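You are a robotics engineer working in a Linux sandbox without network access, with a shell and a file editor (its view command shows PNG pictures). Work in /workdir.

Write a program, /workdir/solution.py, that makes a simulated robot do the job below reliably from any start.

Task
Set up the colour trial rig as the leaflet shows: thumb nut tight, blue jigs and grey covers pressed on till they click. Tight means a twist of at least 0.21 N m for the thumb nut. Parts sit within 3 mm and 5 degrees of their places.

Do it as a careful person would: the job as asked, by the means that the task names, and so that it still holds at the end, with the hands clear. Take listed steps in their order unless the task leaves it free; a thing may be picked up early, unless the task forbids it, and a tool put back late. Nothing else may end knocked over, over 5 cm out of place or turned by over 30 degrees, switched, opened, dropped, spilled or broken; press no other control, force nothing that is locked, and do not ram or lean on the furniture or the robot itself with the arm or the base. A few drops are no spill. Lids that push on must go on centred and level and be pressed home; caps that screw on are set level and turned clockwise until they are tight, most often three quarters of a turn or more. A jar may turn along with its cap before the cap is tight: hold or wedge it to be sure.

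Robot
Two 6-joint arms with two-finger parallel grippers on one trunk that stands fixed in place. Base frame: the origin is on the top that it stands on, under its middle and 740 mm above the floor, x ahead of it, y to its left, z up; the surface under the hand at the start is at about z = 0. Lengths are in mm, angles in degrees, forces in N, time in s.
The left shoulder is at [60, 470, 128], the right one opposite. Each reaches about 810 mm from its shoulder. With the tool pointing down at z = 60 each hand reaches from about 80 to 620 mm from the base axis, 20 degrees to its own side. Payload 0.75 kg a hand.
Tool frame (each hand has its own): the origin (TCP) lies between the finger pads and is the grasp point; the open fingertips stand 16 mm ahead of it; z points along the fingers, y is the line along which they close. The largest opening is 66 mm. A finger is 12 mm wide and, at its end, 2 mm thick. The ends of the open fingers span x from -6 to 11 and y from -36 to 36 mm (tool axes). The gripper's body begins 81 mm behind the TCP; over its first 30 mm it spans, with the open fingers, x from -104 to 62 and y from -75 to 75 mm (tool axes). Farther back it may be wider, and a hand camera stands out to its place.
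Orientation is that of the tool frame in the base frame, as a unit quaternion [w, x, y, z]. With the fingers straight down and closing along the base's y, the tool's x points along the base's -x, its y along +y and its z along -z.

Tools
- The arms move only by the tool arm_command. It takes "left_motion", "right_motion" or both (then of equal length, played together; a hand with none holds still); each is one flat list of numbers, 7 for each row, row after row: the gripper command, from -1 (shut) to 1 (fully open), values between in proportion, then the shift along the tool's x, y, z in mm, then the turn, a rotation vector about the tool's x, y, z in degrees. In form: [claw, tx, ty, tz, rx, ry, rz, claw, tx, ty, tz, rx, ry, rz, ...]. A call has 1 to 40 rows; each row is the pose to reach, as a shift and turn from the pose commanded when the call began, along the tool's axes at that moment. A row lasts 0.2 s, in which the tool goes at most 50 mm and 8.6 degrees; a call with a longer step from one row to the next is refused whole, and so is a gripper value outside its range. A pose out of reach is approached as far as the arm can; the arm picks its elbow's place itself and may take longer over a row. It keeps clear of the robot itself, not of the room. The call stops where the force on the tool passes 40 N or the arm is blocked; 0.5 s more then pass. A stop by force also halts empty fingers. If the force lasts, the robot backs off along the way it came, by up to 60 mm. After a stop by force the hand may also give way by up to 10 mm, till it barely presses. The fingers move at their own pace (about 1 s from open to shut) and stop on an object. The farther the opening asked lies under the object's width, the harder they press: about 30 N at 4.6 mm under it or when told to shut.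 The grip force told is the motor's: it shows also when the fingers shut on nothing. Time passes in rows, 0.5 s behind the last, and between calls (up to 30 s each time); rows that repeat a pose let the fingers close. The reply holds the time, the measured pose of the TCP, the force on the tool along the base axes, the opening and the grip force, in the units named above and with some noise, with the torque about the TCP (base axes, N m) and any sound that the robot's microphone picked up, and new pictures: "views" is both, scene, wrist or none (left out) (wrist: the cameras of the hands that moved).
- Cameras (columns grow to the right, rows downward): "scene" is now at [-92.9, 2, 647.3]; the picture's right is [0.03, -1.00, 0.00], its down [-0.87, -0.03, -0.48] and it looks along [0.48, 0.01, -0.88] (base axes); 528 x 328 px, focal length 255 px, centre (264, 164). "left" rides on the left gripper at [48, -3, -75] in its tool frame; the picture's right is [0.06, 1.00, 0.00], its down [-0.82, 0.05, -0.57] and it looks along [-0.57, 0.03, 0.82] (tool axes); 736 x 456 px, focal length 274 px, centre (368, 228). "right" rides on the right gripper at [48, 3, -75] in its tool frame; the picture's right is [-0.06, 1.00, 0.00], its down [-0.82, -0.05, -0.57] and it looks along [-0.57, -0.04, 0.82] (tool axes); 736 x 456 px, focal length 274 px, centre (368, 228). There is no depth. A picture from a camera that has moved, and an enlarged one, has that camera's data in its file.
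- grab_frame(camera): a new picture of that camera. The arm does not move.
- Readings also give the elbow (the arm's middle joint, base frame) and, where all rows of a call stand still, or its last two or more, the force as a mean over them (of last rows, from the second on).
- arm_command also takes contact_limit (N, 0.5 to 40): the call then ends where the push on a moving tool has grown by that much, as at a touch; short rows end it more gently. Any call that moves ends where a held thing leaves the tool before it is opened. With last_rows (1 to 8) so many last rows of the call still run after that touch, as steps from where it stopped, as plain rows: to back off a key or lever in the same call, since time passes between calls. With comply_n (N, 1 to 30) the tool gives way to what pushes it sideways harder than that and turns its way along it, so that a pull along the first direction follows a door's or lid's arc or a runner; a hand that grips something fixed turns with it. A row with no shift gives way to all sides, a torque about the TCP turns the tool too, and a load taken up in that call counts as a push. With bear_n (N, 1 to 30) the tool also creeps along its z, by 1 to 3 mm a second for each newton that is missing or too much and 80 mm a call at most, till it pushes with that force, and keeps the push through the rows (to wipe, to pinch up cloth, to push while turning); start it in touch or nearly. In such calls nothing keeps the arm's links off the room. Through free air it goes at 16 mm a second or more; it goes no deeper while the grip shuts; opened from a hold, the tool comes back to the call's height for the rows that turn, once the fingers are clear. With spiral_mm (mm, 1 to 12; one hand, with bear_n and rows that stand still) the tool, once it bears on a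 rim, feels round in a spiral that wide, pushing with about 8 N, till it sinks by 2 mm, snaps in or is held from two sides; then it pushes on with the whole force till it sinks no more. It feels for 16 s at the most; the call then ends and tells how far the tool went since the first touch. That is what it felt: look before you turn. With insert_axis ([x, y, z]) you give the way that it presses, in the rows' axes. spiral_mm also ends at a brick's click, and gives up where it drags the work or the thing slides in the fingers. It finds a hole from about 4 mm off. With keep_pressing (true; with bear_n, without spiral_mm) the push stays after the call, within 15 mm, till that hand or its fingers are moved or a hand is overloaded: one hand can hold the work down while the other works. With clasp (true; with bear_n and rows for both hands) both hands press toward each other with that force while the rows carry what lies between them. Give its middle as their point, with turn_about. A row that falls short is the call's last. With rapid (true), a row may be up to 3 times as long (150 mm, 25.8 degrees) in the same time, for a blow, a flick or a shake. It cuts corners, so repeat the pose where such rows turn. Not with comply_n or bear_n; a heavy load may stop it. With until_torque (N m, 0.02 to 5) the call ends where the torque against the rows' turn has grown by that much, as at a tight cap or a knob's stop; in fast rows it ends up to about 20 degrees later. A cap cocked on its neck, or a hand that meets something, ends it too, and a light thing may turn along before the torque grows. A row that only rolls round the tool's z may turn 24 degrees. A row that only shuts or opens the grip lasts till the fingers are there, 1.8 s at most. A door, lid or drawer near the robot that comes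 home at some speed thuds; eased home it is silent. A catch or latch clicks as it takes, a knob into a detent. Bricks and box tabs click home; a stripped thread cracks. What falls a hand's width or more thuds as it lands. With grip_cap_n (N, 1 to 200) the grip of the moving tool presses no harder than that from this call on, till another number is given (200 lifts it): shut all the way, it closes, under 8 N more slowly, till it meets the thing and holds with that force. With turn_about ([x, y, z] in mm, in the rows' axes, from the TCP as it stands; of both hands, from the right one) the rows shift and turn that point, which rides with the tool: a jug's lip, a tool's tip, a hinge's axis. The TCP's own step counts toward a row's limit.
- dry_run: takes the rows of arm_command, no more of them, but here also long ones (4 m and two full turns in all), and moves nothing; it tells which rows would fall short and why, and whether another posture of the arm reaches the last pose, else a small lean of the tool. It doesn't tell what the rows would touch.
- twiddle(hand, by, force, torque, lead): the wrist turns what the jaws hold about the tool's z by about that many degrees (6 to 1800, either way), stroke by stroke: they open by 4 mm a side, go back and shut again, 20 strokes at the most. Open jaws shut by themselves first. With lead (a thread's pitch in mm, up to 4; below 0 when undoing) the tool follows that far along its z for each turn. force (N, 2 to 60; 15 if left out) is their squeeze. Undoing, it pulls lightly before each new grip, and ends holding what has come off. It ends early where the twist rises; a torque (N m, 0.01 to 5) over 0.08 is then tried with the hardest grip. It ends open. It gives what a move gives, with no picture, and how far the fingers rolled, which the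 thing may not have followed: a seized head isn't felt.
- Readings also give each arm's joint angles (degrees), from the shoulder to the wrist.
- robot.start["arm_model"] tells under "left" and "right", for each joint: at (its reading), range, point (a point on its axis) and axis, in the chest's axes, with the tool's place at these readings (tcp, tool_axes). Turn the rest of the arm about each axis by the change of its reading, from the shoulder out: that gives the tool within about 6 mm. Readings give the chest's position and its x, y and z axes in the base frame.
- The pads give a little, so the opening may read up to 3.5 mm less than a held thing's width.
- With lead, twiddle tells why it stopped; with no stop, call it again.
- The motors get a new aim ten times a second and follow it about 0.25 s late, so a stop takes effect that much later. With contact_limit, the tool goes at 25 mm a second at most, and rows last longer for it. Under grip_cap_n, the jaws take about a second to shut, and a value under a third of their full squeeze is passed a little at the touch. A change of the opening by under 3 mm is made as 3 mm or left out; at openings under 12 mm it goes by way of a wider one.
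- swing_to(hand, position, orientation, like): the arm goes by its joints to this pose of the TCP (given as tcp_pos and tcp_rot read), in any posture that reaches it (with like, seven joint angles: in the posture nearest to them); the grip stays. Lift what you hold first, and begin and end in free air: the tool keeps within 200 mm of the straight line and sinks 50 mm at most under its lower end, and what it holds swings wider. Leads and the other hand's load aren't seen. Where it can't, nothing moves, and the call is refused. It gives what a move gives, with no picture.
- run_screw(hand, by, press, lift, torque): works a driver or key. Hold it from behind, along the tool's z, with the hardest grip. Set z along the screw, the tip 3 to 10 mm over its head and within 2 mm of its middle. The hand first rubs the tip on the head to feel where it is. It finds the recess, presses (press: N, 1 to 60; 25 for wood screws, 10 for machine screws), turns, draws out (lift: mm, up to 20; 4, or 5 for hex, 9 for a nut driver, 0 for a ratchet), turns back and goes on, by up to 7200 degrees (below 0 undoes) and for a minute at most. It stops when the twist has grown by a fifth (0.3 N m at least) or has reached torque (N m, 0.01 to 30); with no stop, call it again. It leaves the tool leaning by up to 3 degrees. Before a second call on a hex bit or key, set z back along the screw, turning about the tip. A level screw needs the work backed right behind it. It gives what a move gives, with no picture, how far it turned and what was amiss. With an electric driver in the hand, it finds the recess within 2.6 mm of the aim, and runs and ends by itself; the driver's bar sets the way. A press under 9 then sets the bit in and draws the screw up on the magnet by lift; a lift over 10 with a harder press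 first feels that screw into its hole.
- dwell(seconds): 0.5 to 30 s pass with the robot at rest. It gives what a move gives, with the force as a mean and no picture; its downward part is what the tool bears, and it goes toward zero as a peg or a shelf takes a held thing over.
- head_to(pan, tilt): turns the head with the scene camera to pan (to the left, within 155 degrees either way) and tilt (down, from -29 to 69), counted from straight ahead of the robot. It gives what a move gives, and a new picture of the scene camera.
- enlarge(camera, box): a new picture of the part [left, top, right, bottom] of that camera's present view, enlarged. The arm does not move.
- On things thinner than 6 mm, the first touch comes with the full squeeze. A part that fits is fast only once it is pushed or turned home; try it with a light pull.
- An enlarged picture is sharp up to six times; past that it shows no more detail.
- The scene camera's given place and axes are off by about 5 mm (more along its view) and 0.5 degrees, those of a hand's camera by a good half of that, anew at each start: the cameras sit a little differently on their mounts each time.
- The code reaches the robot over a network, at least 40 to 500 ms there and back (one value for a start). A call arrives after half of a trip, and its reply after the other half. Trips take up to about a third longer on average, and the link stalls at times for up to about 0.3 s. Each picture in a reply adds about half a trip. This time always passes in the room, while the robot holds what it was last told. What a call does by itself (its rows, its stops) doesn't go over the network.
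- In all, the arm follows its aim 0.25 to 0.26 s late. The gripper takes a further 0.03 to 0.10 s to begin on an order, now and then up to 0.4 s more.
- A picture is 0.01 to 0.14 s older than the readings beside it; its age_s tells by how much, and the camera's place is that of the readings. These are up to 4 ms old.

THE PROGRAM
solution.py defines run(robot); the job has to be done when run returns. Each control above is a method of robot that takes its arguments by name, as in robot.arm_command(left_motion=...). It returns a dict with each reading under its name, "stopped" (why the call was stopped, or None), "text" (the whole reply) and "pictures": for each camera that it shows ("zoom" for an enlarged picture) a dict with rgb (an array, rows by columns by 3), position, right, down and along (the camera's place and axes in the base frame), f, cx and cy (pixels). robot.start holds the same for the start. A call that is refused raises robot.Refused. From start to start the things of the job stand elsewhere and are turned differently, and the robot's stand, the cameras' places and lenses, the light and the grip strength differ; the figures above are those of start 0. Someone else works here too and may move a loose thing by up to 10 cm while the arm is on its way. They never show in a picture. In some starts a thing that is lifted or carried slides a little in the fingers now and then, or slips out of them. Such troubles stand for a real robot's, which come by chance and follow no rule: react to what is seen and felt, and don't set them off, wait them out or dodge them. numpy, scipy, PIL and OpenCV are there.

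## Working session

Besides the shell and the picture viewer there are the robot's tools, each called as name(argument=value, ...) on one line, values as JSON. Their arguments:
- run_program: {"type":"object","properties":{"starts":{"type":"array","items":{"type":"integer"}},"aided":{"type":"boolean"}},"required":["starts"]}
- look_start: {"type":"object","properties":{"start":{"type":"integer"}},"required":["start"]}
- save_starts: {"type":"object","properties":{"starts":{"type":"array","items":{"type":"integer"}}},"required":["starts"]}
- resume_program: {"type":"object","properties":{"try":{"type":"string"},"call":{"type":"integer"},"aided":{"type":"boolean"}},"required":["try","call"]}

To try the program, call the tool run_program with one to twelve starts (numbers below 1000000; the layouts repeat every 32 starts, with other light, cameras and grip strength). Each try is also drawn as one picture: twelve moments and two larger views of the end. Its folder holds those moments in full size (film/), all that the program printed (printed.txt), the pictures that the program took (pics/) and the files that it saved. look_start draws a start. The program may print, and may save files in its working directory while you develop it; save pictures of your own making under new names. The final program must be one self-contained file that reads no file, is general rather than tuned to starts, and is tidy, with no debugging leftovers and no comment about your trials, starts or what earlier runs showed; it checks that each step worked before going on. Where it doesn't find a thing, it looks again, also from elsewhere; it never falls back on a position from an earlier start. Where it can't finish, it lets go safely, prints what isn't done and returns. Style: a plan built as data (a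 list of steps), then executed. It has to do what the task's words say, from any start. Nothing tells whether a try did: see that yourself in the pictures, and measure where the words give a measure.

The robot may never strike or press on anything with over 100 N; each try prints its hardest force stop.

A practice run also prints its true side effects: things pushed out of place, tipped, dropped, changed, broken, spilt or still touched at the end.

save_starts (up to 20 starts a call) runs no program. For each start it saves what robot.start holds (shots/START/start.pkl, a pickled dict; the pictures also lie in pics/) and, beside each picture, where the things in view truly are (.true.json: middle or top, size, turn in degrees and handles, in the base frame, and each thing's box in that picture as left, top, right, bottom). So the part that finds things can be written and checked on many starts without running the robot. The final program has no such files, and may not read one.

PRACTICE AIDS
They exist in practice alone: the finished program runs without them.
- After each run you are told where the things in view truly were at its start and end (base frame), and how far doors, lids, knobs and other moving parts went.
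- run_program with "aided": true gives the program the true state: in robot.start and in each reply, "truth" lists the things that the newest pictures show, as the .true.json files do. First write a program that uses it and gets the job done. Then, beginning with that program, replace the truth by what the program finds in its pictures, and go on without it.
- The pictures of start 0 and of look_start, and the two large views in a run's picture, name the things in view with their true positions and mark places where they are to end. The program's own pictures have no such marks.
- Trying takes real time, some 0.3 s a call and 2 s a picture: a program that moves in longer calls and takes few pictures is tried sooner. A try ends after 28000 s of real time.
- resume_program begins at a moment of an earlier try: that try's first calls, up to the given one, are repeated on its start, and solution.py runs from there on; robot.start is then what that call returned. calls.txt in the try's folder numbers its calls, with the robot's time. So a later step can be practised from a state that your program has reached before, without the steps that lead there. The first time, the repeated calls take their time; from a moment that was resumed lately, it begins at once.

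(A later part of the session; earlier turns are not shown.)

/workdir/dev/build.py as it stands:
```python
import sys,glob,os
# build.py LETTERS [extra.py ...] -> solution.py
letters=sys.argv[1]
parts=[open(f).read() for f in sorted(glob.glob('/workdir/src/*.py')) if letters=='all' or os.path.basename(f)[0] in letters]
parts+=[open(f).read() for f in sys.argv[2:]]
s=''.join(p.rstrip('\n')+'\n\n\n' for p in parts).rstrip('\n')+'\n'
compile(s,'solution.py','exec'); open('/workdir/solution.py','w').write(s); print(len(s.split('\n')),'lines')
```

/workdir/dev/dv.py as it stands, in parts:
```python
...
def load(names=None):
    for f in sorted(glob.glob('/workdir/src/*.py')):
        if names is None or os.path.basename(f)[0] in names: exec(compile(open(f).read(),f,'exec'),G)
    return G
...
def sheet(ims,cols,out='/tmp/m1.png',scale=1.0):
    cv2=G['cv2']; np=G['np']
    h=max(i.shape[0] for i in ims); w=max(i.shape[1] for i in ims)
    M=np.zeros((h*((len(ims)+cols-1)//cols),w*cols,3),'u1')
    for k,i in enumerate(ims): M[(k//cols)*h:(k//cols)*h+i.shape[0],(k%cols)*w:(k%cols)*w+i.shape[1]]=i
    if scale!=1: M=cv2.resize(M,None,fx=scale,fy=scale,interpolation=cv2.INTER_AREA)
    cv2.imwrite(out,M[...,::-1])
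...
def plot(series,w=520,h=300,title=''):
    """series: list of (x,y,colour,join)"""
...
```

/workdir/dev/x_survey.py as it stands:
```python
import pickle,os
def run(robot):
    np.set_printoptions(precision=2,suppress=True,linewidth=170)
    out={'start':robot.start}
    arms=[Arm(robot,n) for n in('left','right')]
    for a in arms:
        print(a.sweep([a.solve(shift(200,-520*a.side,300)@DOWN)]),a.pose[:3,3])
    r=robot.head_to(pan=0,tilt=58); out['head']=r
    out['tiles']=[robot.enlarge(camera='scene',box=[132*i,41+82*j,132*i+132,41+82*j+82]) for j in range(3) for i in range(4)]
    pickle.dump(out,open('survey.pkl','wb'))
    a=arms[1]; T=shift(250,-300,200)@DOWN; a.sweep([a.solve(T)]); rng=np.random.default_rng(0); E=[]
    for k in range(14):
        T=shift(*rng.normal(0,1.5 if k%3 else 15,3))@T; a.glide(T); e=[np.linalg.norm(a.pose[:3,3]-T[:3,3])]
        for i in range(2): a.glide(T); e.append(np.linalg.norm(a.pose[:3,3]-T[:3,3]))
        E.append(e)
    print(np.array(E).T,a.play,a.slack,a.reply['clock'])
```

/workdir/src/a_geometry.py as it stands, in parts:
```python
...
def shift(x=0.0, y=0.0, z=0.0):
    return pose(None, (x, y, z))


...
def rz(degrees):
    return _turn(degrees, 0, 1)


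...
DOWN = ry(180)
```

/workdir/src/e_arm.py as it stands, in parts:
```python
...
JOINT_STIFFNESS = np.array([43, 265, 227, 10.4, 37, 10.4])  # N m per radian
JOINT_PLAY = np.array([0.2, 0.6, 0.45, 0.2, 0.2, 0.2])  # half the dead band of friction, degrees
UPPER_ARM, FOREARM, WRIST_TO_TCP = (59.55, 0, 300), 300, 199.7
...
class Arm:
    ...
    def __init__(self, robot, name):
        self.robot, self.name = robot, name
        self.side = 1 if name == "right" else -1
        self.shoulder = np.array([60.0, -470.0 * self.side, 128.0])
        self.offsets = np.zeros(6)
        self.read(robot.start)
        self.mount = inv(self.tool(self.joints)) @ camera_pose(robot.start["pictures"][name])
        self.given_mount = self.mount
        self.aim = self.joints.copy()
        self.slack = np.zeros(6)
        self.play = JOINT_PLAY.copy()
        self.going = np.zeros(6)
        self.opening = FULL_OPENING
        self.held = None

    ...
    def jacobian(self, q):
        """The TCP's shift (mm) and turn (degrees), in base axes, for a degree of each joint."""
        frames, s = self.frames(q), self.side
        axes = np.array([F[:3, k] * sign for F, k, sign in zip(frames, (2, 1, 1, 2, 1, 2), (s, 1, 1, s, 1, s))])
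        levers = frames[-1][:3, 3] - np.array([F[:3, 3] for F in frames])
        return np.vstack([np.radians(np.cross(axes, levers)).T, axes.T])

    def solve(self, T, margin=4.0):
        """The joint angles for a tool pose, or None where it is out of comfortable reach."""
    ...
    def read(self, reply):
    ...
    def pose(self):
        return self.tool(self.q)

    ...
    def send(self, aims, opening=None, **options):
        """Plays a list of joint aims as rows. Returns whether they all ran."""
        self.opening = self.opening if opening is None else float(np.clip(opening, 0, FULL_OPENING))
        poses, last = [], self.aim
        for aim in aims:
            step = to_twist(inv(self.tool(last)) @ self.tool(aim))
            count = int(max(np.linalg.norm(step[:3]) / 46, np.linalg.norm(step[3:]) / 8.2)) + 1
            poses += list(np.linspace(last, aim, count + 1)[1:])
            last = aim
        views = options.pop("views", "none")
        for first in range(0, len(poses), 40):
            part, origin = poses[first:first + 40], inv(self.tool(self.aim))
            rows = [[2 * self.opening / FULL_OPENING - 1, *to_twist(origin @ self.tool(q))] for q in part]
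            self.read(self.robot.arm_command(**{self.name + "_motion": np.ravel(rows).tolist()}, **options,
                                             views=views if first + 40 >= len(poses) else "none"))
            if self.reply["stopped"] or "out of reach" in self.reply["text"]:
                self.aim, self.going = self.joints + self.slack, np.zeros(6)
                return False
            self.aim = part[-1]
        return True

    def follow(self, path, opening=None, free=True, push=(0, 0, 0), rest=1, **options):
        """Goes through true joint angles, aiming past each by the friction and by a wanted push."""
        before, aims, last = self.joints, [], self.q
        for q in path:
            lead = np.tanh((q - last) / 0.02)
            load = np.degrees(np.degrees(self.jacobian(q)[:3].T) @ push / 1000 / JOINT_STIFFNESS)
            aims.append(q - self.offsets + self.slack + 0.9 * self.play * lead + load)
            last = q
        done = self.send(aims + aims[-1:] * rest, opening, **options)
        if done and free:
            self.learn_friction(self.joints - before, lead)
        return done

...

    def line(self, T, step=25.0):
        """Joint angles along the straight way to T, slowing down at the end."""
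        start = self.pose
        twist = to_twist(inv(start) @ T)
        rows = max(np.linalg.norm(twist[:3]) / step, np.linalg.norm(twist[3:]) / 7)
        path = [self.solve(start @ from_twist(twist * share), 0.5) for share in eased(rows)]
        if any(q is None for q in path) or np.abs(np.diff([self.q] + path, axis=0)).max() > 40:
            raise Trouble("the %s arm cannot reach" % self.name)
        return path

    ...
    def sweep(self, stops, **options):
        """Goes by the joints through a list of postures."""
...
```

run_program(starts=[0], aided=true)

```text
start 0: the program ran to its end; ended at 165 s after 123 calls; force stops 0; side effects: none; picture: runs/015_start0/film.png
truly, at the start (base frame, mm): drive wheel middle [228.0, 205.0, 12.0], turned -20.0 degrees; spray shield middle [435.0, 223.0, 10.0], turned -2.0 degrees; wheel spindle middle [300.0, 390.0, 41.0], turned 118.0 degrees; drip cone middle [469.0, -65.0, 10.0], turned -49.0 degrees; wheel spindle middle [138.0, 262.0, 41.0], turned -170.0 degrees; drip cone middle [160.0, -61.0, 10.0], turned 20.0 degrees; wheel spindle middle [109.0, 98.0, 41.0], turned -74.0 degrees; drip cone middle [350.0, -211.0, 10.0], turned 166.0 degrees; wheel spindle middle [614.0, 316.0, 41.0], turned 70.0 degrees; drip cone middle [183.0, 88.0, 10.0], turned -50.0 degrees; thumb nut middle [212.0, 21.0, 8.0], turned 163.0 degrees; trial jig middle [504.0, 87.0, 8.0], turned -43.0 degrees; primed cover middle [259.0, -108.0, 12.0], turned -170.0 degrees; trial jig middle [513.0, -449.0, 8.0], turned 133.0 degrees; primed cover middle [308.0, -461.0, 12.0], turned 0.0 degrees; trial jig middle [109.0, -179.0, 8.0], turned 68.0 degrees
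truly, at the end (base frame, mm): drive wheel middle [228.0, 205.0, 12.0], turned -20.0 degrees; spray shield middle [435.0, 223.0, 10.0], turned -2.0 degrees; wheel spindle middle [300.0, 390.0, 41.0], turned 118.0 degrees; drip cone middle [469.0, -65.0, 10.0], turned -49.0 degrees; wheel spindle middle [138.0, 262.0, 41.0], turned -170.0 degrees; drip cone middle [160.0, -61.0, 10.0], turned 20.0 degrees; wheel spindle middle [109.0, 98.0, 41.0], turned -74.0 degrees; drip cone middle [350.0, -211.0, 10.0], turned 166.0 degrees; wheel spindle middle [614.0, 316.0, 41.0], turned 70.0 degrees; drip cone middle [183.0, 88.0, 10.0], turned -50.0 degrees; thumb nut middle [212.0, 21.0, 8.0], turned 163.0 degrees; trial jig middle [504.0, 87.0, 8.0], turned -43.0 degrees; primed cover middle [259.0, -108.0, 12.0], turned -170.0 degrees; trial jig middle [513.0, -449.0, 8.0], turned 133.0 degrees; primed cover middle [308.0, -461.0, 12.0], turned 0.0 degrees; trial jig middle [109.0, -179.0, 8.0], turned 68.0 degrees
a [ 0.15  0.7  -0.42 -0.16  0.24 -0.25] [0.03 0.05 0.09 0.05 0.07 0.14]
b [ 0.07  0.74 -0.74 -0.17  0.25 -0.26] [0.03 0.06 0.1  0.05 0.11 0.08]
c [ 0.05  0.96 -1.13 -0.19  0.46 -0.19] [0.03 0.05 0.07 0.06 0.15 0.16]
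d [ 0.02  1.1  -1.4  -0.23  0.54 -0.13] [0.02 0.05 0.09 0.04 0.14 0.1 ]
e [-0.04  1.27 -1.71 -0.13  0.75 -0.12] [0.04 0.06 0.14 0.04 0.11 0.14]
f [-0.08  1.36 -1.89 -0.16  0.77  0.03] [0.03 0.04 0.08 0.05 0.06 0.06]
```

```bash
cd /workdir; rm -f /tmp/m?.png; python3 - <<'E'
import sys; sys.path.insert(0,'/workdir/dev')
from dv import *; globals().update(load('abd'))
o=pickle.load(open(sorted(glob.glob('/workdir/runs/*/log.pkl'))[-1],'rb'))
C=[(0,0,0),(255,0,0),(0,160,0),(0,0,255),(255,0,255),(0,200,200)]
sheet([plot([(np.arange(len(l)),l[:,j],C[j],1) for j in range(6)],420,280,k) for k,l in o.items()],3)
E
```

```text
(no output)
```

View /tmp/m1.png

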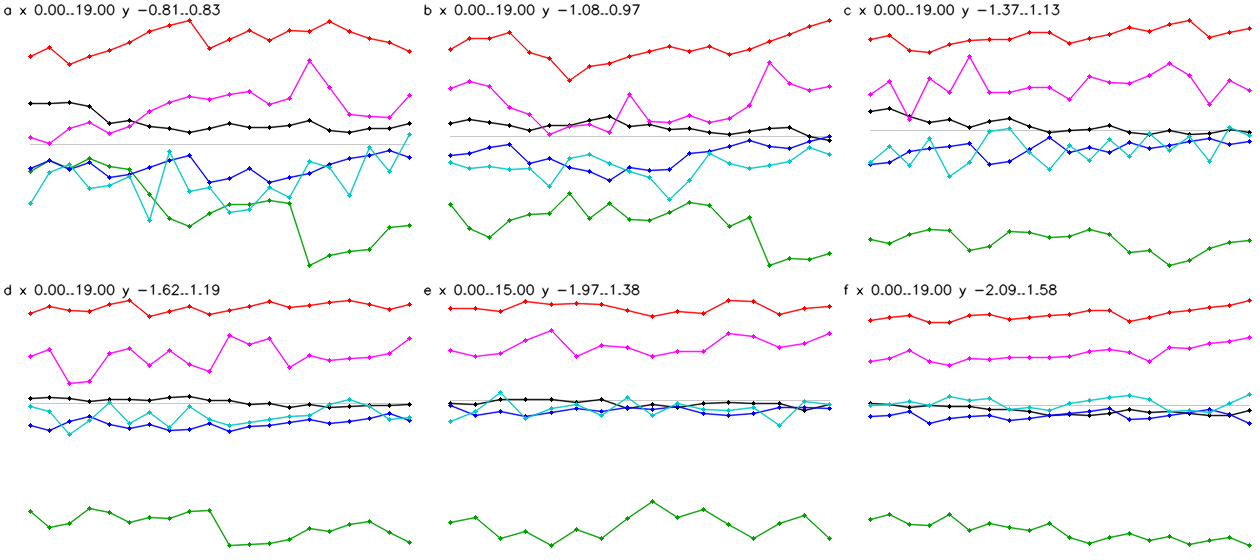

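```bash
cd /workdir; python3 - <<'E'
s=open('src/e_arm.py').read()
a=s.index('    def follow(');b=s.index('    def line(')
s=s[:a]+'''    def dead_band(self, q):
        """How far each joint's aim has to lead before it moves; the shoulder's grows with its load."""
        upper, fore = np.radians(q[1]), np.radians(q[1] + q[2])
        load = 0.66 * np.sin(upper) + 0.115 * np.cos(upper) + 0.355 * np.sin(fore)
        return JOINT_PLAY * [1, max(abs(load), 0.25), 1, 1, 1, 1]

    def follow(self, path, opening=None, free=True, push=(0, 0, 0), rest=1, **options):
        """Goes through true joint angles, aiming past each by the friction and by a wanted push."""
        trail, aims = [self.q] * 3 + list(path), []
        for q, earlier in zip(path, trail):
            lead = np.clip((q - earlier) / 0.04, -1, 1)
            load = np.degrees(np.degrees(self.jacobian(q)[:3].T) @ push / 1000 / JOINT_STIFFNESS)
            aims.append(q - self.offsets + self.slack + self.dead_band(q) * lead + load)
        done = self.send(aims + aims[-1:] * rest, opening, **options)
        if done and free:
            far = np.abs(path[-1] - trail[0]).max() > 8
            self.slack += (path[-1] - self.q) * (np.abs(lead) == 1) * (0.9 if far else 0.6)
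        return done

'''+s[b:]
s=s.replace("JOINT_PLAY = np.array([0.2, 0.6, 0.45, 0.2, 0.2, 0.2])","JOINT_PLAY = np.array([0.12, 1.05, 0.33, 0.11, 0.16, 0.14])")
s=s.replace("        self.play = JOINT_PLAY.copy()\n        self.going = np.zeros(6)\n","")
s=s.replace("self.aim, self.going = self.joints + self.slack, np.zeros(6)","self.aim = self.joints + self.slack")
open('src/e_arm.py','w').write(s)
s=open('dev/x_survey.py').read()
s=s.replace("a.play,a.slack","a.slack").replace("print(a.sweep([a.solve(shift(200,-520*a.side,300)@DOWN)]),a.pose[:3,3])","a.sweep([a.solve(shift(200,-520*a.side,300)@DOWN)])")
s=s.replace("T=shift(250,-300,200)","T=shift(330,-80,180)@rz(40)").replace("e=[np.linalg.norm(a.pose[:3,3]-T[:3,3])]","e=[a.pose[:3,3]-T[:3,3]]").replace("e.append(np.linalg.norm(a.pose[:3,3]-T[:3,3]))","e.append(a.pose[:3,3]-T[:3,3])").replace("np.array(E).T,","np.sqrt(np.mean(np.square(E),0)).ravel(),")
open('dev/x_survey.py','w').write(s)
E
python3 dev/build.py abde dev/x_survey.py
```

```text
546 lines
```

run_program(starts=[11,13,14,16,17,21], aided=true)

```text
start 11: the program ran to its end; ended at 65 s after 58 calls; force stops 0; side effects: none; picture: runs/016_start11/film.png
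truly, at the start (base frame, mm): drive wheel middle [93.0, 127.0, 12.0], turned 59.0 degrees; spray shield middle [421.0, 245.0, 10.0], turned -84.0 degrees; wheel spindle middle [178.0, 337.0, 41.0], turned 70.0 degrees; drip cone middle [475.0, -27.0, 10.0], turned 153.0 degrees; wheel spindle middle [224.0, 425.0, 41.0], turned -104.0 degrees; drip cone middle [503.0, -96.0, 10.0], turned -25.0 degrees; wheel spindle middle [359.0, 380.0, 41.0], turned -9.0 degrees; drip cone middle [174.0, -51.0, 10.0], turned 33.0 degrees; wheel spindle middle [616.0, 327.0, 41.0], turned 164.0 degrees; drip cone middle [343.0, -147.0, 10.0], turned 17.0 degrees; thumb nut middle [173.0, 230.0, 8.0], turned -131.0 degrees; trial jig middle [243.0, 76.0, 19.0], turned 179.0 degrees; primed cover middle [481.0, 55.0, 12.0], turned 16.0 degrees; trial jig middle [566.0, -259.0, 8.0], turned 59.0 degrees; primed cover middle [279.0, -267.0, 12.0], turned 170.0 degrees; trial jig middle [359.0, -202.0, 8.0], turned 70.0 degrees
truly, at the end (base frame, mm): drive wheel middle [93.0, 127.0, 12.0], turned 59.0 degrees; spray shield middle [421.0, 245.0, 10.0], turned -84.0 degrees; wheel spindle middle [178.0, 337.0, 41.0], turned 70.0 degrees; drip cone middle [475.0, -27.0, 10.0], turned 153.0 degrees; wheel spindle middle [224.0, 425.0, 41.0], turned -104.0 degrees; drip cone middle [503.0, -96.0, 10.0], turned -25.0 degrees; wheel spindle middle [359.0, 380.0, 41.0], turned -9.0 degrees; drip cone middle [174.0, -51.0, 10.0], turned 33.0 degrees; wheel spindle middle [616.0, 327.0, 41.0], turned 164.0 degrees; drip cone middle [343.0, -147.0, 10.0], turned 17.0 degrees; thumb nut middle [173.0, 230.0, 8.0], turned -131.0 degrees; trial jig middle [243.0, 76.0, 19.0], turned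 179.0 degrees; primed cover middle [481.0, 55.0, 12.0], turned 16.0 degrees; trial jig middle [566.0, -259.0, 8.0], turned 59.0 degrees; primed cover middle [279.0, -267.0, 12.0], turned 170.0 degrees; trial jig middle [359.0, -202.0, 8.0], turned 70.0 degrees
[0.89 1.12 1.   0.53 0.72 0.78 0.47 0.54 0.54] [ 0.03 -0.21 -0.08 -0.05 -0.04  0.1 ] 64.8

start 13: the program ran to its end; ended at 78 s after 58 calls; force stops 0; side effects: none; picture: runs/016_start13/film.png
truly, at the start (base frame, mm): drive wheel middle [171.0, 37.0, 12.0], turned 88.0 degrees; spray shield middle [420.0, 137.0, 10.0], turned 83.0 degrees; wheel spindle middle [285.0, 200.0, 41.0], turned 89.0 degrees; drip cone middle [487.0, -117.0, 10.0], turned 54.0 degrees; wheel spindle middle [303.0, 280.0, 41.0], turned -26.0 degrees; drip cone middle [502.0, -199.0, 10.0], turned -148.0 degrees; wheel spindle middle [104.0, 217.0, 41.0], turned 157.0 degrees; drip cone middle [183.0, -208.0, 10.0], turned 132.0 degrees; wheel spindle middle [490.0, -10.0, 41.0], turned -118.0 degrees; drip cone middle [376.0, -567.0, 10.0], turned -132.0 degrees; thumb nut middle [442.0, 335.0, 8.0], turned -16.0 degrees; trial jig middle [247.0, -204.0, 8.0], turned 35.0 degrees; primed cover middle [182.0, -65.0, 12.0], turned -87.0 degrees; trial jig middle [243.0, -518.0, 8.0], turned -140.0 degrees; primed cover middle [367.0, -364.0, 12.0], turned -105.0 degrees; trial jig middle [570.0, -391.0, 8.0], turned 113.0 degrees
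truly, at the end (base frame, mm): drive wheel middle [171.0, 37.0, 12.0], turned 88.0 degrees; spray shield middle [420.0, 137.0, 10.0], turned 83.0 degrees; wheel spindle middle [285.0, 200.0, 41.0], turned 89.0 degrees; drip cone middle [487.0, -117.0, 10.0], turned 54.0 degrees; wheel spindle middle [303.0, 280.0, 41.0], turned -26.0 degrees; drip cone middle [502.0, -199.0, 10.0], turned -148.0 degrees; wheel spindle middle [104.0, 217.0, 41.0], turned 157.0 degrees; drip cone middle [183.0, -208.0, 10.0], turned 132.0 degrees; wheel spindle middle [490.0, -10.0, 41.0], turned -118.0 degrees; drip cone middle [376.0, -567.0, 10.0], turned -132.0 degrees; thumb nut middle [442.0, 335.0, 8.0], turned -16.0 degrees; trial jig middle [247.0, -204.0, 8.0], turned 35.0 degrees; primed cover middle [182.0, -65.0, 12.0], turned -87.0 degrees; trial jig middle [243.0, -518.0, 8.0], turned -140.0 degrees; primed cover middle [367.0, -364.0, 12.0], turned -105.0 degrees; trial jig middle [570.0, -391.0, 8.0], turned 113.0 degrees
[1.19 0.9  0.77 0.43 0.48 0.86 0.38 0.59 0.97] [-0.12 -0.34  0.16  0.28 -0.05 -0.08] 78.1

start 14: the program ran to its end; ended at 71 s after 58 calls; force stops 0; side effects: none; picture: runs/016_start14/film.png
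truly, at the start (base frame, mm): drive wheel middle [79.0, 177.0, 12.0], turned -1.0 degrees; spray shield middle [438.0, 45.0, 10.0], turned -90.0 degrees; wheel spindle middle [246.0, 70.0, 41.0], turned 178.0 degrees; drip cone middle [498.0, -223.0, 10.0], turned 131.0 degrees; wheel spindle middle [579.0, 192.0, 41.0], turned 53.0 degrees; drip cone middle [244.0, -41.0, 10.0], turned 129.0 degrees; wheel spindle middle [597.0, 109.0, 41.0], turned 169.0 degrees; drip cone middle [266.0, -379.0, 10.0], turned -122.0 degrees; wheel spindle middle [302.0, 161.0, 41.0], turned 170.0 degrees; drip cone middle [542.0, -611.0, 10.0], turned 81.0 degrees; thumb nut middle [516.0, -155.0, 8.0], turned -126.0 degrees; trial jig middle [217.0, -588.0, 8.0], turned 128.0 degrees; primed cover middle [227.0, -271.0, 12.0], turned -23.0 degrees; trial jig middle [373.0, -249.0, 49.0], turned 114.0 degrees; primed cover middle [94.0, -316.0, 12.0], turned 176.0 degrees; trial jig middle [426.0, -614.0, 8.0], turned 173.0 degrees
truly, at the end (base frame, mm): drive wheel middle [79.0, 177.0, 12.0], turned -1.0 degrees; spray shield middle [438.0, 45.0, 10.0], turned -90.0 degrees; wheel spindle middle [246.0, 70.0, 41.0], turned 178.0 degrees; drip cone middle [498.0, -223.0, 10.0], turned 131.0 degrees; wheel spindle middle [579.0, 192.0, 41.0], turned 53.0 degrees; drip cone middle [244.0, -41.0, 10.0], turned 129.0 degrees; wheel spindle middle [597.0, 109.0, 41.0], turned 169.0 degrees; drip cone middle [266.0, -379.0, 10.0], turned -122.0 degrees; wheel spindle middle [302.0, 161.0, 41.0], turned 170.0 degrees; drip cone middle [542.0, -611.0, 10.0], turned 81.0 degrees; trial jig middle [217.0, -588.0, 8.0], turned 128.0 degrees; primed cover middle [227.0, -271.0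, 12.0], turned -23.0 degrees; trial jig middle [373.0, -249.0, 49.0], turned 114.0 degrees; primed cover middle [94.0, -316.0, 12.0], turned 176.0 degrees; trial jig middle [426.0, -614.0, 8.0], turned 173.0 degrees; primed cover middle [181.0, -172.0, 12.0], turned -98.0 degrees
[1.   0.68 0.69 0.51 0.47 0.56 0.51 0.64 0.62] [-0.1  -0.6   0.13  0.28 -0.08 -0.17] 71.4

start 16: the program ran to its end; ended at 58 s after 58 calls; force stops 0; side effects: none; picture: runs/016_start16/film.png
truly, at the start (base frame, mm): drive wheel middle [170.0, 236.0, 12.0], turned 54.0 degrees; spray shield middle [387.0, 205.0, 10.0], turned -97.0 degrees; wheel spindle middle [115.0, 103.0, 41.0], turned 53.0 degrees; drip cone middle [454.0, -37.0, 10.0], turned -109.0 degrees; wheel spindle middle [203.0, 371.0, 41.0], turned -113.0 degrees; drip cone middle [435.0, -141.0, 10.0], turned -46.0 degrees; wheel spindle middle [391.0, 347.0, 41.0], turned 134.0 degrees; drip cone middle [360.0, -140.0, 10.0], turned -28.0 degrees; wheel spindle middle [534.0, 302.0, 41.0], turned -29.0 degrees; drip cone middle [181.0, -340.0, 10.0], turned -127.0 degrees; thumb nut middle [212.0, 102.0, 8.0], turned -30.0 degrees; trial jig middle [358.0, -306.0, 12.0], turned -9.0 degrees; primed cover middle [56.0, -285.0, 12.0], turned -130.0 degrees; trial jig middle [277.0, -445.0, 8.0], turned 147.0 degrees; primed cover middle [151.0, -149.0, 12.0], turned -128.0 degrees; trial jig middle [306.0, -200.0, 8.0], turned -85.0 degrees
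truly, at the end (base frame, mm): drive wheel middle [170.0, 236.0, 12.0], turned 54.0 degrees; spray shield middle [387.0, 205.0, 10.0], turned -97.0 degrees; wheel spindle middle [115.0, 103.0, 41.0], turned 53.0 degrees; drip cone middle [454.0, -37.0, 10.0], turned -109.0 degrees; wheel spindle middle [203.0, 371.0, 41.0], turned -113.0 degrees; drip cone middle [435.0, -141.0, 10.0], turned -46.0 degrees; wheel spindle middle [391.0, 347.0, 41.0], turned 134.0 degrees; drip cone middle [360.0, -140.0, 10.0], turned -28.0 degrees; wheel spindle middle [534.0, 302.0, 41.0], turned -29.0 degrees; drip cone middle [181.0, -340.0, 10.0], turned -127.0 degrees; thumb nut middle [212.0, 102.0, 8.0], turned -30.0 degrees; trial jig middle [358.0, -306.0, 12.0], turned -9.0 degrees; primed cover middle [56.0, -285.0, 12.0], turned -130.0 degrees; trial jig middle [277.0, -445.0, 8.0], turned 147.0 degrees; primed cover middle [151.0, -149.0, 12.0], turned -128.0 degrees; trial jig middle [306.0, -200.0, 8.0], turned -85.0 degrees
[0.67 0.71 0.59 0.51 0.55 0.38 0.48 0.41 0.71] [-0.21 -0.92 -0.21  0.6   0.01 -0.25] 57.5

start 17: the program ran to its end; ended at 68 s after 58 calls; force stops 0; side effects: none; picture: runs/016_start17/film.png
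truly, at the start (base frame, mm): drive wheel middle [86.0, 108.0, 12.0], turned -87.0 degrees; spray shield middle [382.0, 254.0, 10.0], turned -98.0 degrees; wheel spindle middle [236.0, 293.0, 41.0], turned 89.0 degrees; drip cone middle [311.0, -271.0, 10.0], turned -44.0 degrees; wheel spindle middle [178.0, 191.0, 41.0], turned -4.0 degrees; drip cone middle [417.0, -97.0, 10.0], turned 124.0 degrees; wheel spindle middle [514.0, 399.0, 41.0], turned 61.0 degrees; drip cone middle [76.0, -315.0, 10.0], turned -16.0 degrees; wheel spindle middle [388.0, 428.0, 41.0], turned 180.0 degrees; drip cone middle [188.0, -383.0, 10.0], turned 152.0 degrees; thumb nut middle [447.0, -14.0, 8.0], turned 61.0 degrees; trial jig middle [269.0, -119.0, 11.0], turned 111.0 degrees; primed cover middle [564.0, -324.0, 12.0], turned 4.0 degrees; trial jig middle [467.0, -242.0, 13.0], turned -9.0 degrees; primed cover middle [138.0, -100.0, 12.0], turned -139.0 degrees; trial jig middle [542.0, -423.0, 8.0], turned -172.0 degrees
truly, at the end (base frame, mm): drive wheel middle [86.0, 108.0, 12.0], turned -87.0 degrees; spray shield middle [382.0, 254.0, 10.0], turned -98.0 degrees; wheel spindle middle [236.0, 293.0, 41.0], turned 89.0 degrees; drip cone middle [311.0, -271.0, 10.0], turned -44.0 degrees; wheel spindle middle [178.0, 191.0, 41.0], turned -4.0 degrees; drip cone middle [417.0, -97.0, 10.0], turned 124.0 degrees; wheel spindle middle [514.0, 399.0, 41.0], turned 61.0 degrees; drip cone middle [76.0, -315.0, 10.0], turned -16.0 degrees; wheel spindle middle [388.0, 428.0, 41.0], turned 180.0 degrees; drip cone middle [188.0, -383.0, 10.0], turned 152.0 degrees; thumb nut middle [447.0, -14.0, 8.0], turned 61.0 degrees; trial jig middle [269.0, -119.0, 11.0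], turned 111.0 degrees; primed cover middle [564.0, -324.0, 12.0], turned 4.0 degrees; trial jig middle [467.0, -242.0, 13.0], turned -9.0 degrees; primed cover middle [138.0, -100.0, 12.0], turned -139.0 degrees; trial jig middle [542.0, -423.0, 8.0], turned -172.0 degrees
[1.03 0.96 1.35 0.53 0.7  1.09 0.55 0.81 1.77] [-0.06 -0.42  0.19  0.05 -0.07  0.01] 67.7

start 21: the program ran to its end; ended at 67 s after 58 calls; force stops 0; side effects: none; picture: runs/016_start21/film.png
truly, at the start (base frame, mm): drive wheel middle [146.0, -74.0, 12.0], turned 178.0 degrees; spray shield middle [425.0, 183.0, 10.0], turned -79.0 degrees; wheel spindle middle [145.0, 352.0, 41.0], turned -33.0 degrees; drip cone middle [600.0, 196.0, 10.0], turned 131.0 degrees; wheel spindle middle [279.0, 226.0, 41.0], turned 132.0 degrees; drip cone middle [593.0, -386.0, 10.0], turned 145.0 degrees; wheel spindle middle [277.0, 306.0, 41.0], turned 103.0 degrees; drip cone middle [270.0, -461.0, 10.0], turned -169.0 degrees; wheel spindle middle [148.0, 92.0, 41.0], turned -102.0 degrees; drip cone middle [346.0, -367.0, 10.0], turned -91.0 degrees; thumb nut middle [310.0, 34.0, 8.0], turned -31.0 degrees; trial jig middle [217.0, -171.0, 8.0], turned -100.0 degrees; primed cover middle [89.0, -297.0, 12.0], turned 175.0 degrees; trial jig middle [184.0, -332.0, 8.0], turned -112.0 degrees; primed cover middle [403.0, -501.0, 12.0], turned 4.0 degrees; trial jig middle [440.0, -202.0, 12.0], turned -43.0 degrees
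truly, at the end (base frame, mm): drive wheel middle [146.0, -74.0, 12.0], turned 178.0 degrees; spray shield middle [425.0, 183.0, 10.0], turned -79.0 degrees; wheel spindle middle [145.0, 352.0, 41.0], turned -33.0 degrees; drip cone middle [600.0, 196.0, 10.0], turned 131.0 degrees; wheel spindle middle [279.0, 226.0, 41.0], turned 132.0 degrees; drip cone middle [593.0, -386.0, 10.0], turned 145.0 degrees; wheel spindle middle [277.0, 306.0, 41.0], turned 103.0 degrees; drip cone middle [270.0, -461.0, 10.0], turned -169.0 degrees; wheel spindle middle [148.0, 92.0, 41.0], turned -102.0 degrees; drip cone middle [346.0, -367.0, 10.0], turned -91.0 degrees; thumb nut middle [310.0, 34.0, 8.0], turned -31.0 degrees; trial jig middle [217.0, -171.0, 8.0], turned -100.0 degrees; primed cover middle [89.0, -297.0, 12.0], turned 175.0 degrees; trial jig middle [184.0, -332.0, 8.0], turned -112.0 degrees; primed cover middle [403.0, -501.0, 12.0], turned 4.0 degrees; trial jig middle [440.0, -202.0, 12.0], turned -43.0 degrees
[0.91 0.66 0.73 0.4  0.49 0.39 0.37 0.45 0.59] [-0.25 -0.66 -0.06  0.72 -0.11 -0.22] 66.6
```

```bash
cd /workdir; cat > dev/sv.py <<'E'
import sys; sys.path.insert(0,'/workdir/dev')
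from dv import *; globals().update(load('abd'))
ZOOM=4
def stitched(overview, tiles):
    """One sharp picture from an overview and enlarged parts of it, in the overview's colours."""
    rgb = cv2.resize(overview["rgb"], None, fx=ZOOM, fy=ZOOM, interpolation=cv2.INTER_CUBIC)
    for (left, top, right, bottom), tile in tiles:
        coarse = overview["rgb"][top:bottom, left:right].astype(np.float32)
        small = cv2.resize(tile["rgb"], coarse.shape[1::-1], interpolation=cv2.INTER_AREA).astype(np.float32)
        ratio = (cv2.GaussianBlur(coarse, (0, 0), 9) + 8) / (cv2.GaussianBlur(small, (0, 0), 9) + 8)
        size = ((right - left) * ZOOM, (bottom - top) * ZOOM)
        sharp = (cv2.resize(tile["rgb"], size, interpolation=cv2.INTER_AREA) + 8.0) * cv2.resize(ratio, size) - 8
        rgb[top * ZOOM:bottom * ZOOM, left * ZOOM:right * ZOOM] = np.clip(sharp, 0, 255)
    return dict(overview, rgb=rgb, **{key: overview[key] * ZOOM for key in ("f", "cx", "cy")})
def survey_data(n):
    f=sorted(glob.glob(f'/workdir/runs/*_start{n}/survey.pkl'))[-1]; o=pickle.load(open(f,'rb'))
    boxes=[[132*i,41+82*j,132*i+132,41+82*j+82] for j in range(3) for i in range(4)]
    T={}
    for e in [o['start'],o['head']]+o['tiles']:
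        for t in e.get('truth') or []: T[(t['name'],*np.round(t['centre']))]=t
    return stitched(o['head']['pictures']['scene'],[(b,t['pictures']['zoom']) for b,t in zip(boxes,o['tiles'])]),list(T.values()),o
LAY=[0,1,2,3,4,5,6,7,8,9,10,11,13,14,16,17,21]
if __name__=='__main__':
    for k,n in enumerate((14,9)):
        p,T,o=survey_data(n); print(n,len(T),[(round(t['pictures']['zoom']['f']/p['f'],3),t['pictures']['zoom']['cx'],t['pictures']['zoom']['cy']) for t in o['tiles'][:5]],p['cx'],p['cy'])
        sheet([p['rgb'][100:1200,150:2000]],1,f'/tmp/m{k+1}.png',0.85)
E
rm -f /tmp/m?.png; python3 dev/sv.py
```

```text
14 16 [(1.0, 1056.0, 492.0), (1.0, 528.0, 492.0), (1.0, 0.0, 492.0), (1.0, -528.0, 492.0), (1.0, 1056.0, 164.0)] 1056.0 656.0
9 16 [(1.0, 1056.0, 492.0), (1.0, 528.0, 492.0), (1.0, 0.0, 492.0), (1.0, -528.0, 492.0), (1.0, 1056.0, 164.0)] 1056.0 656.0
```

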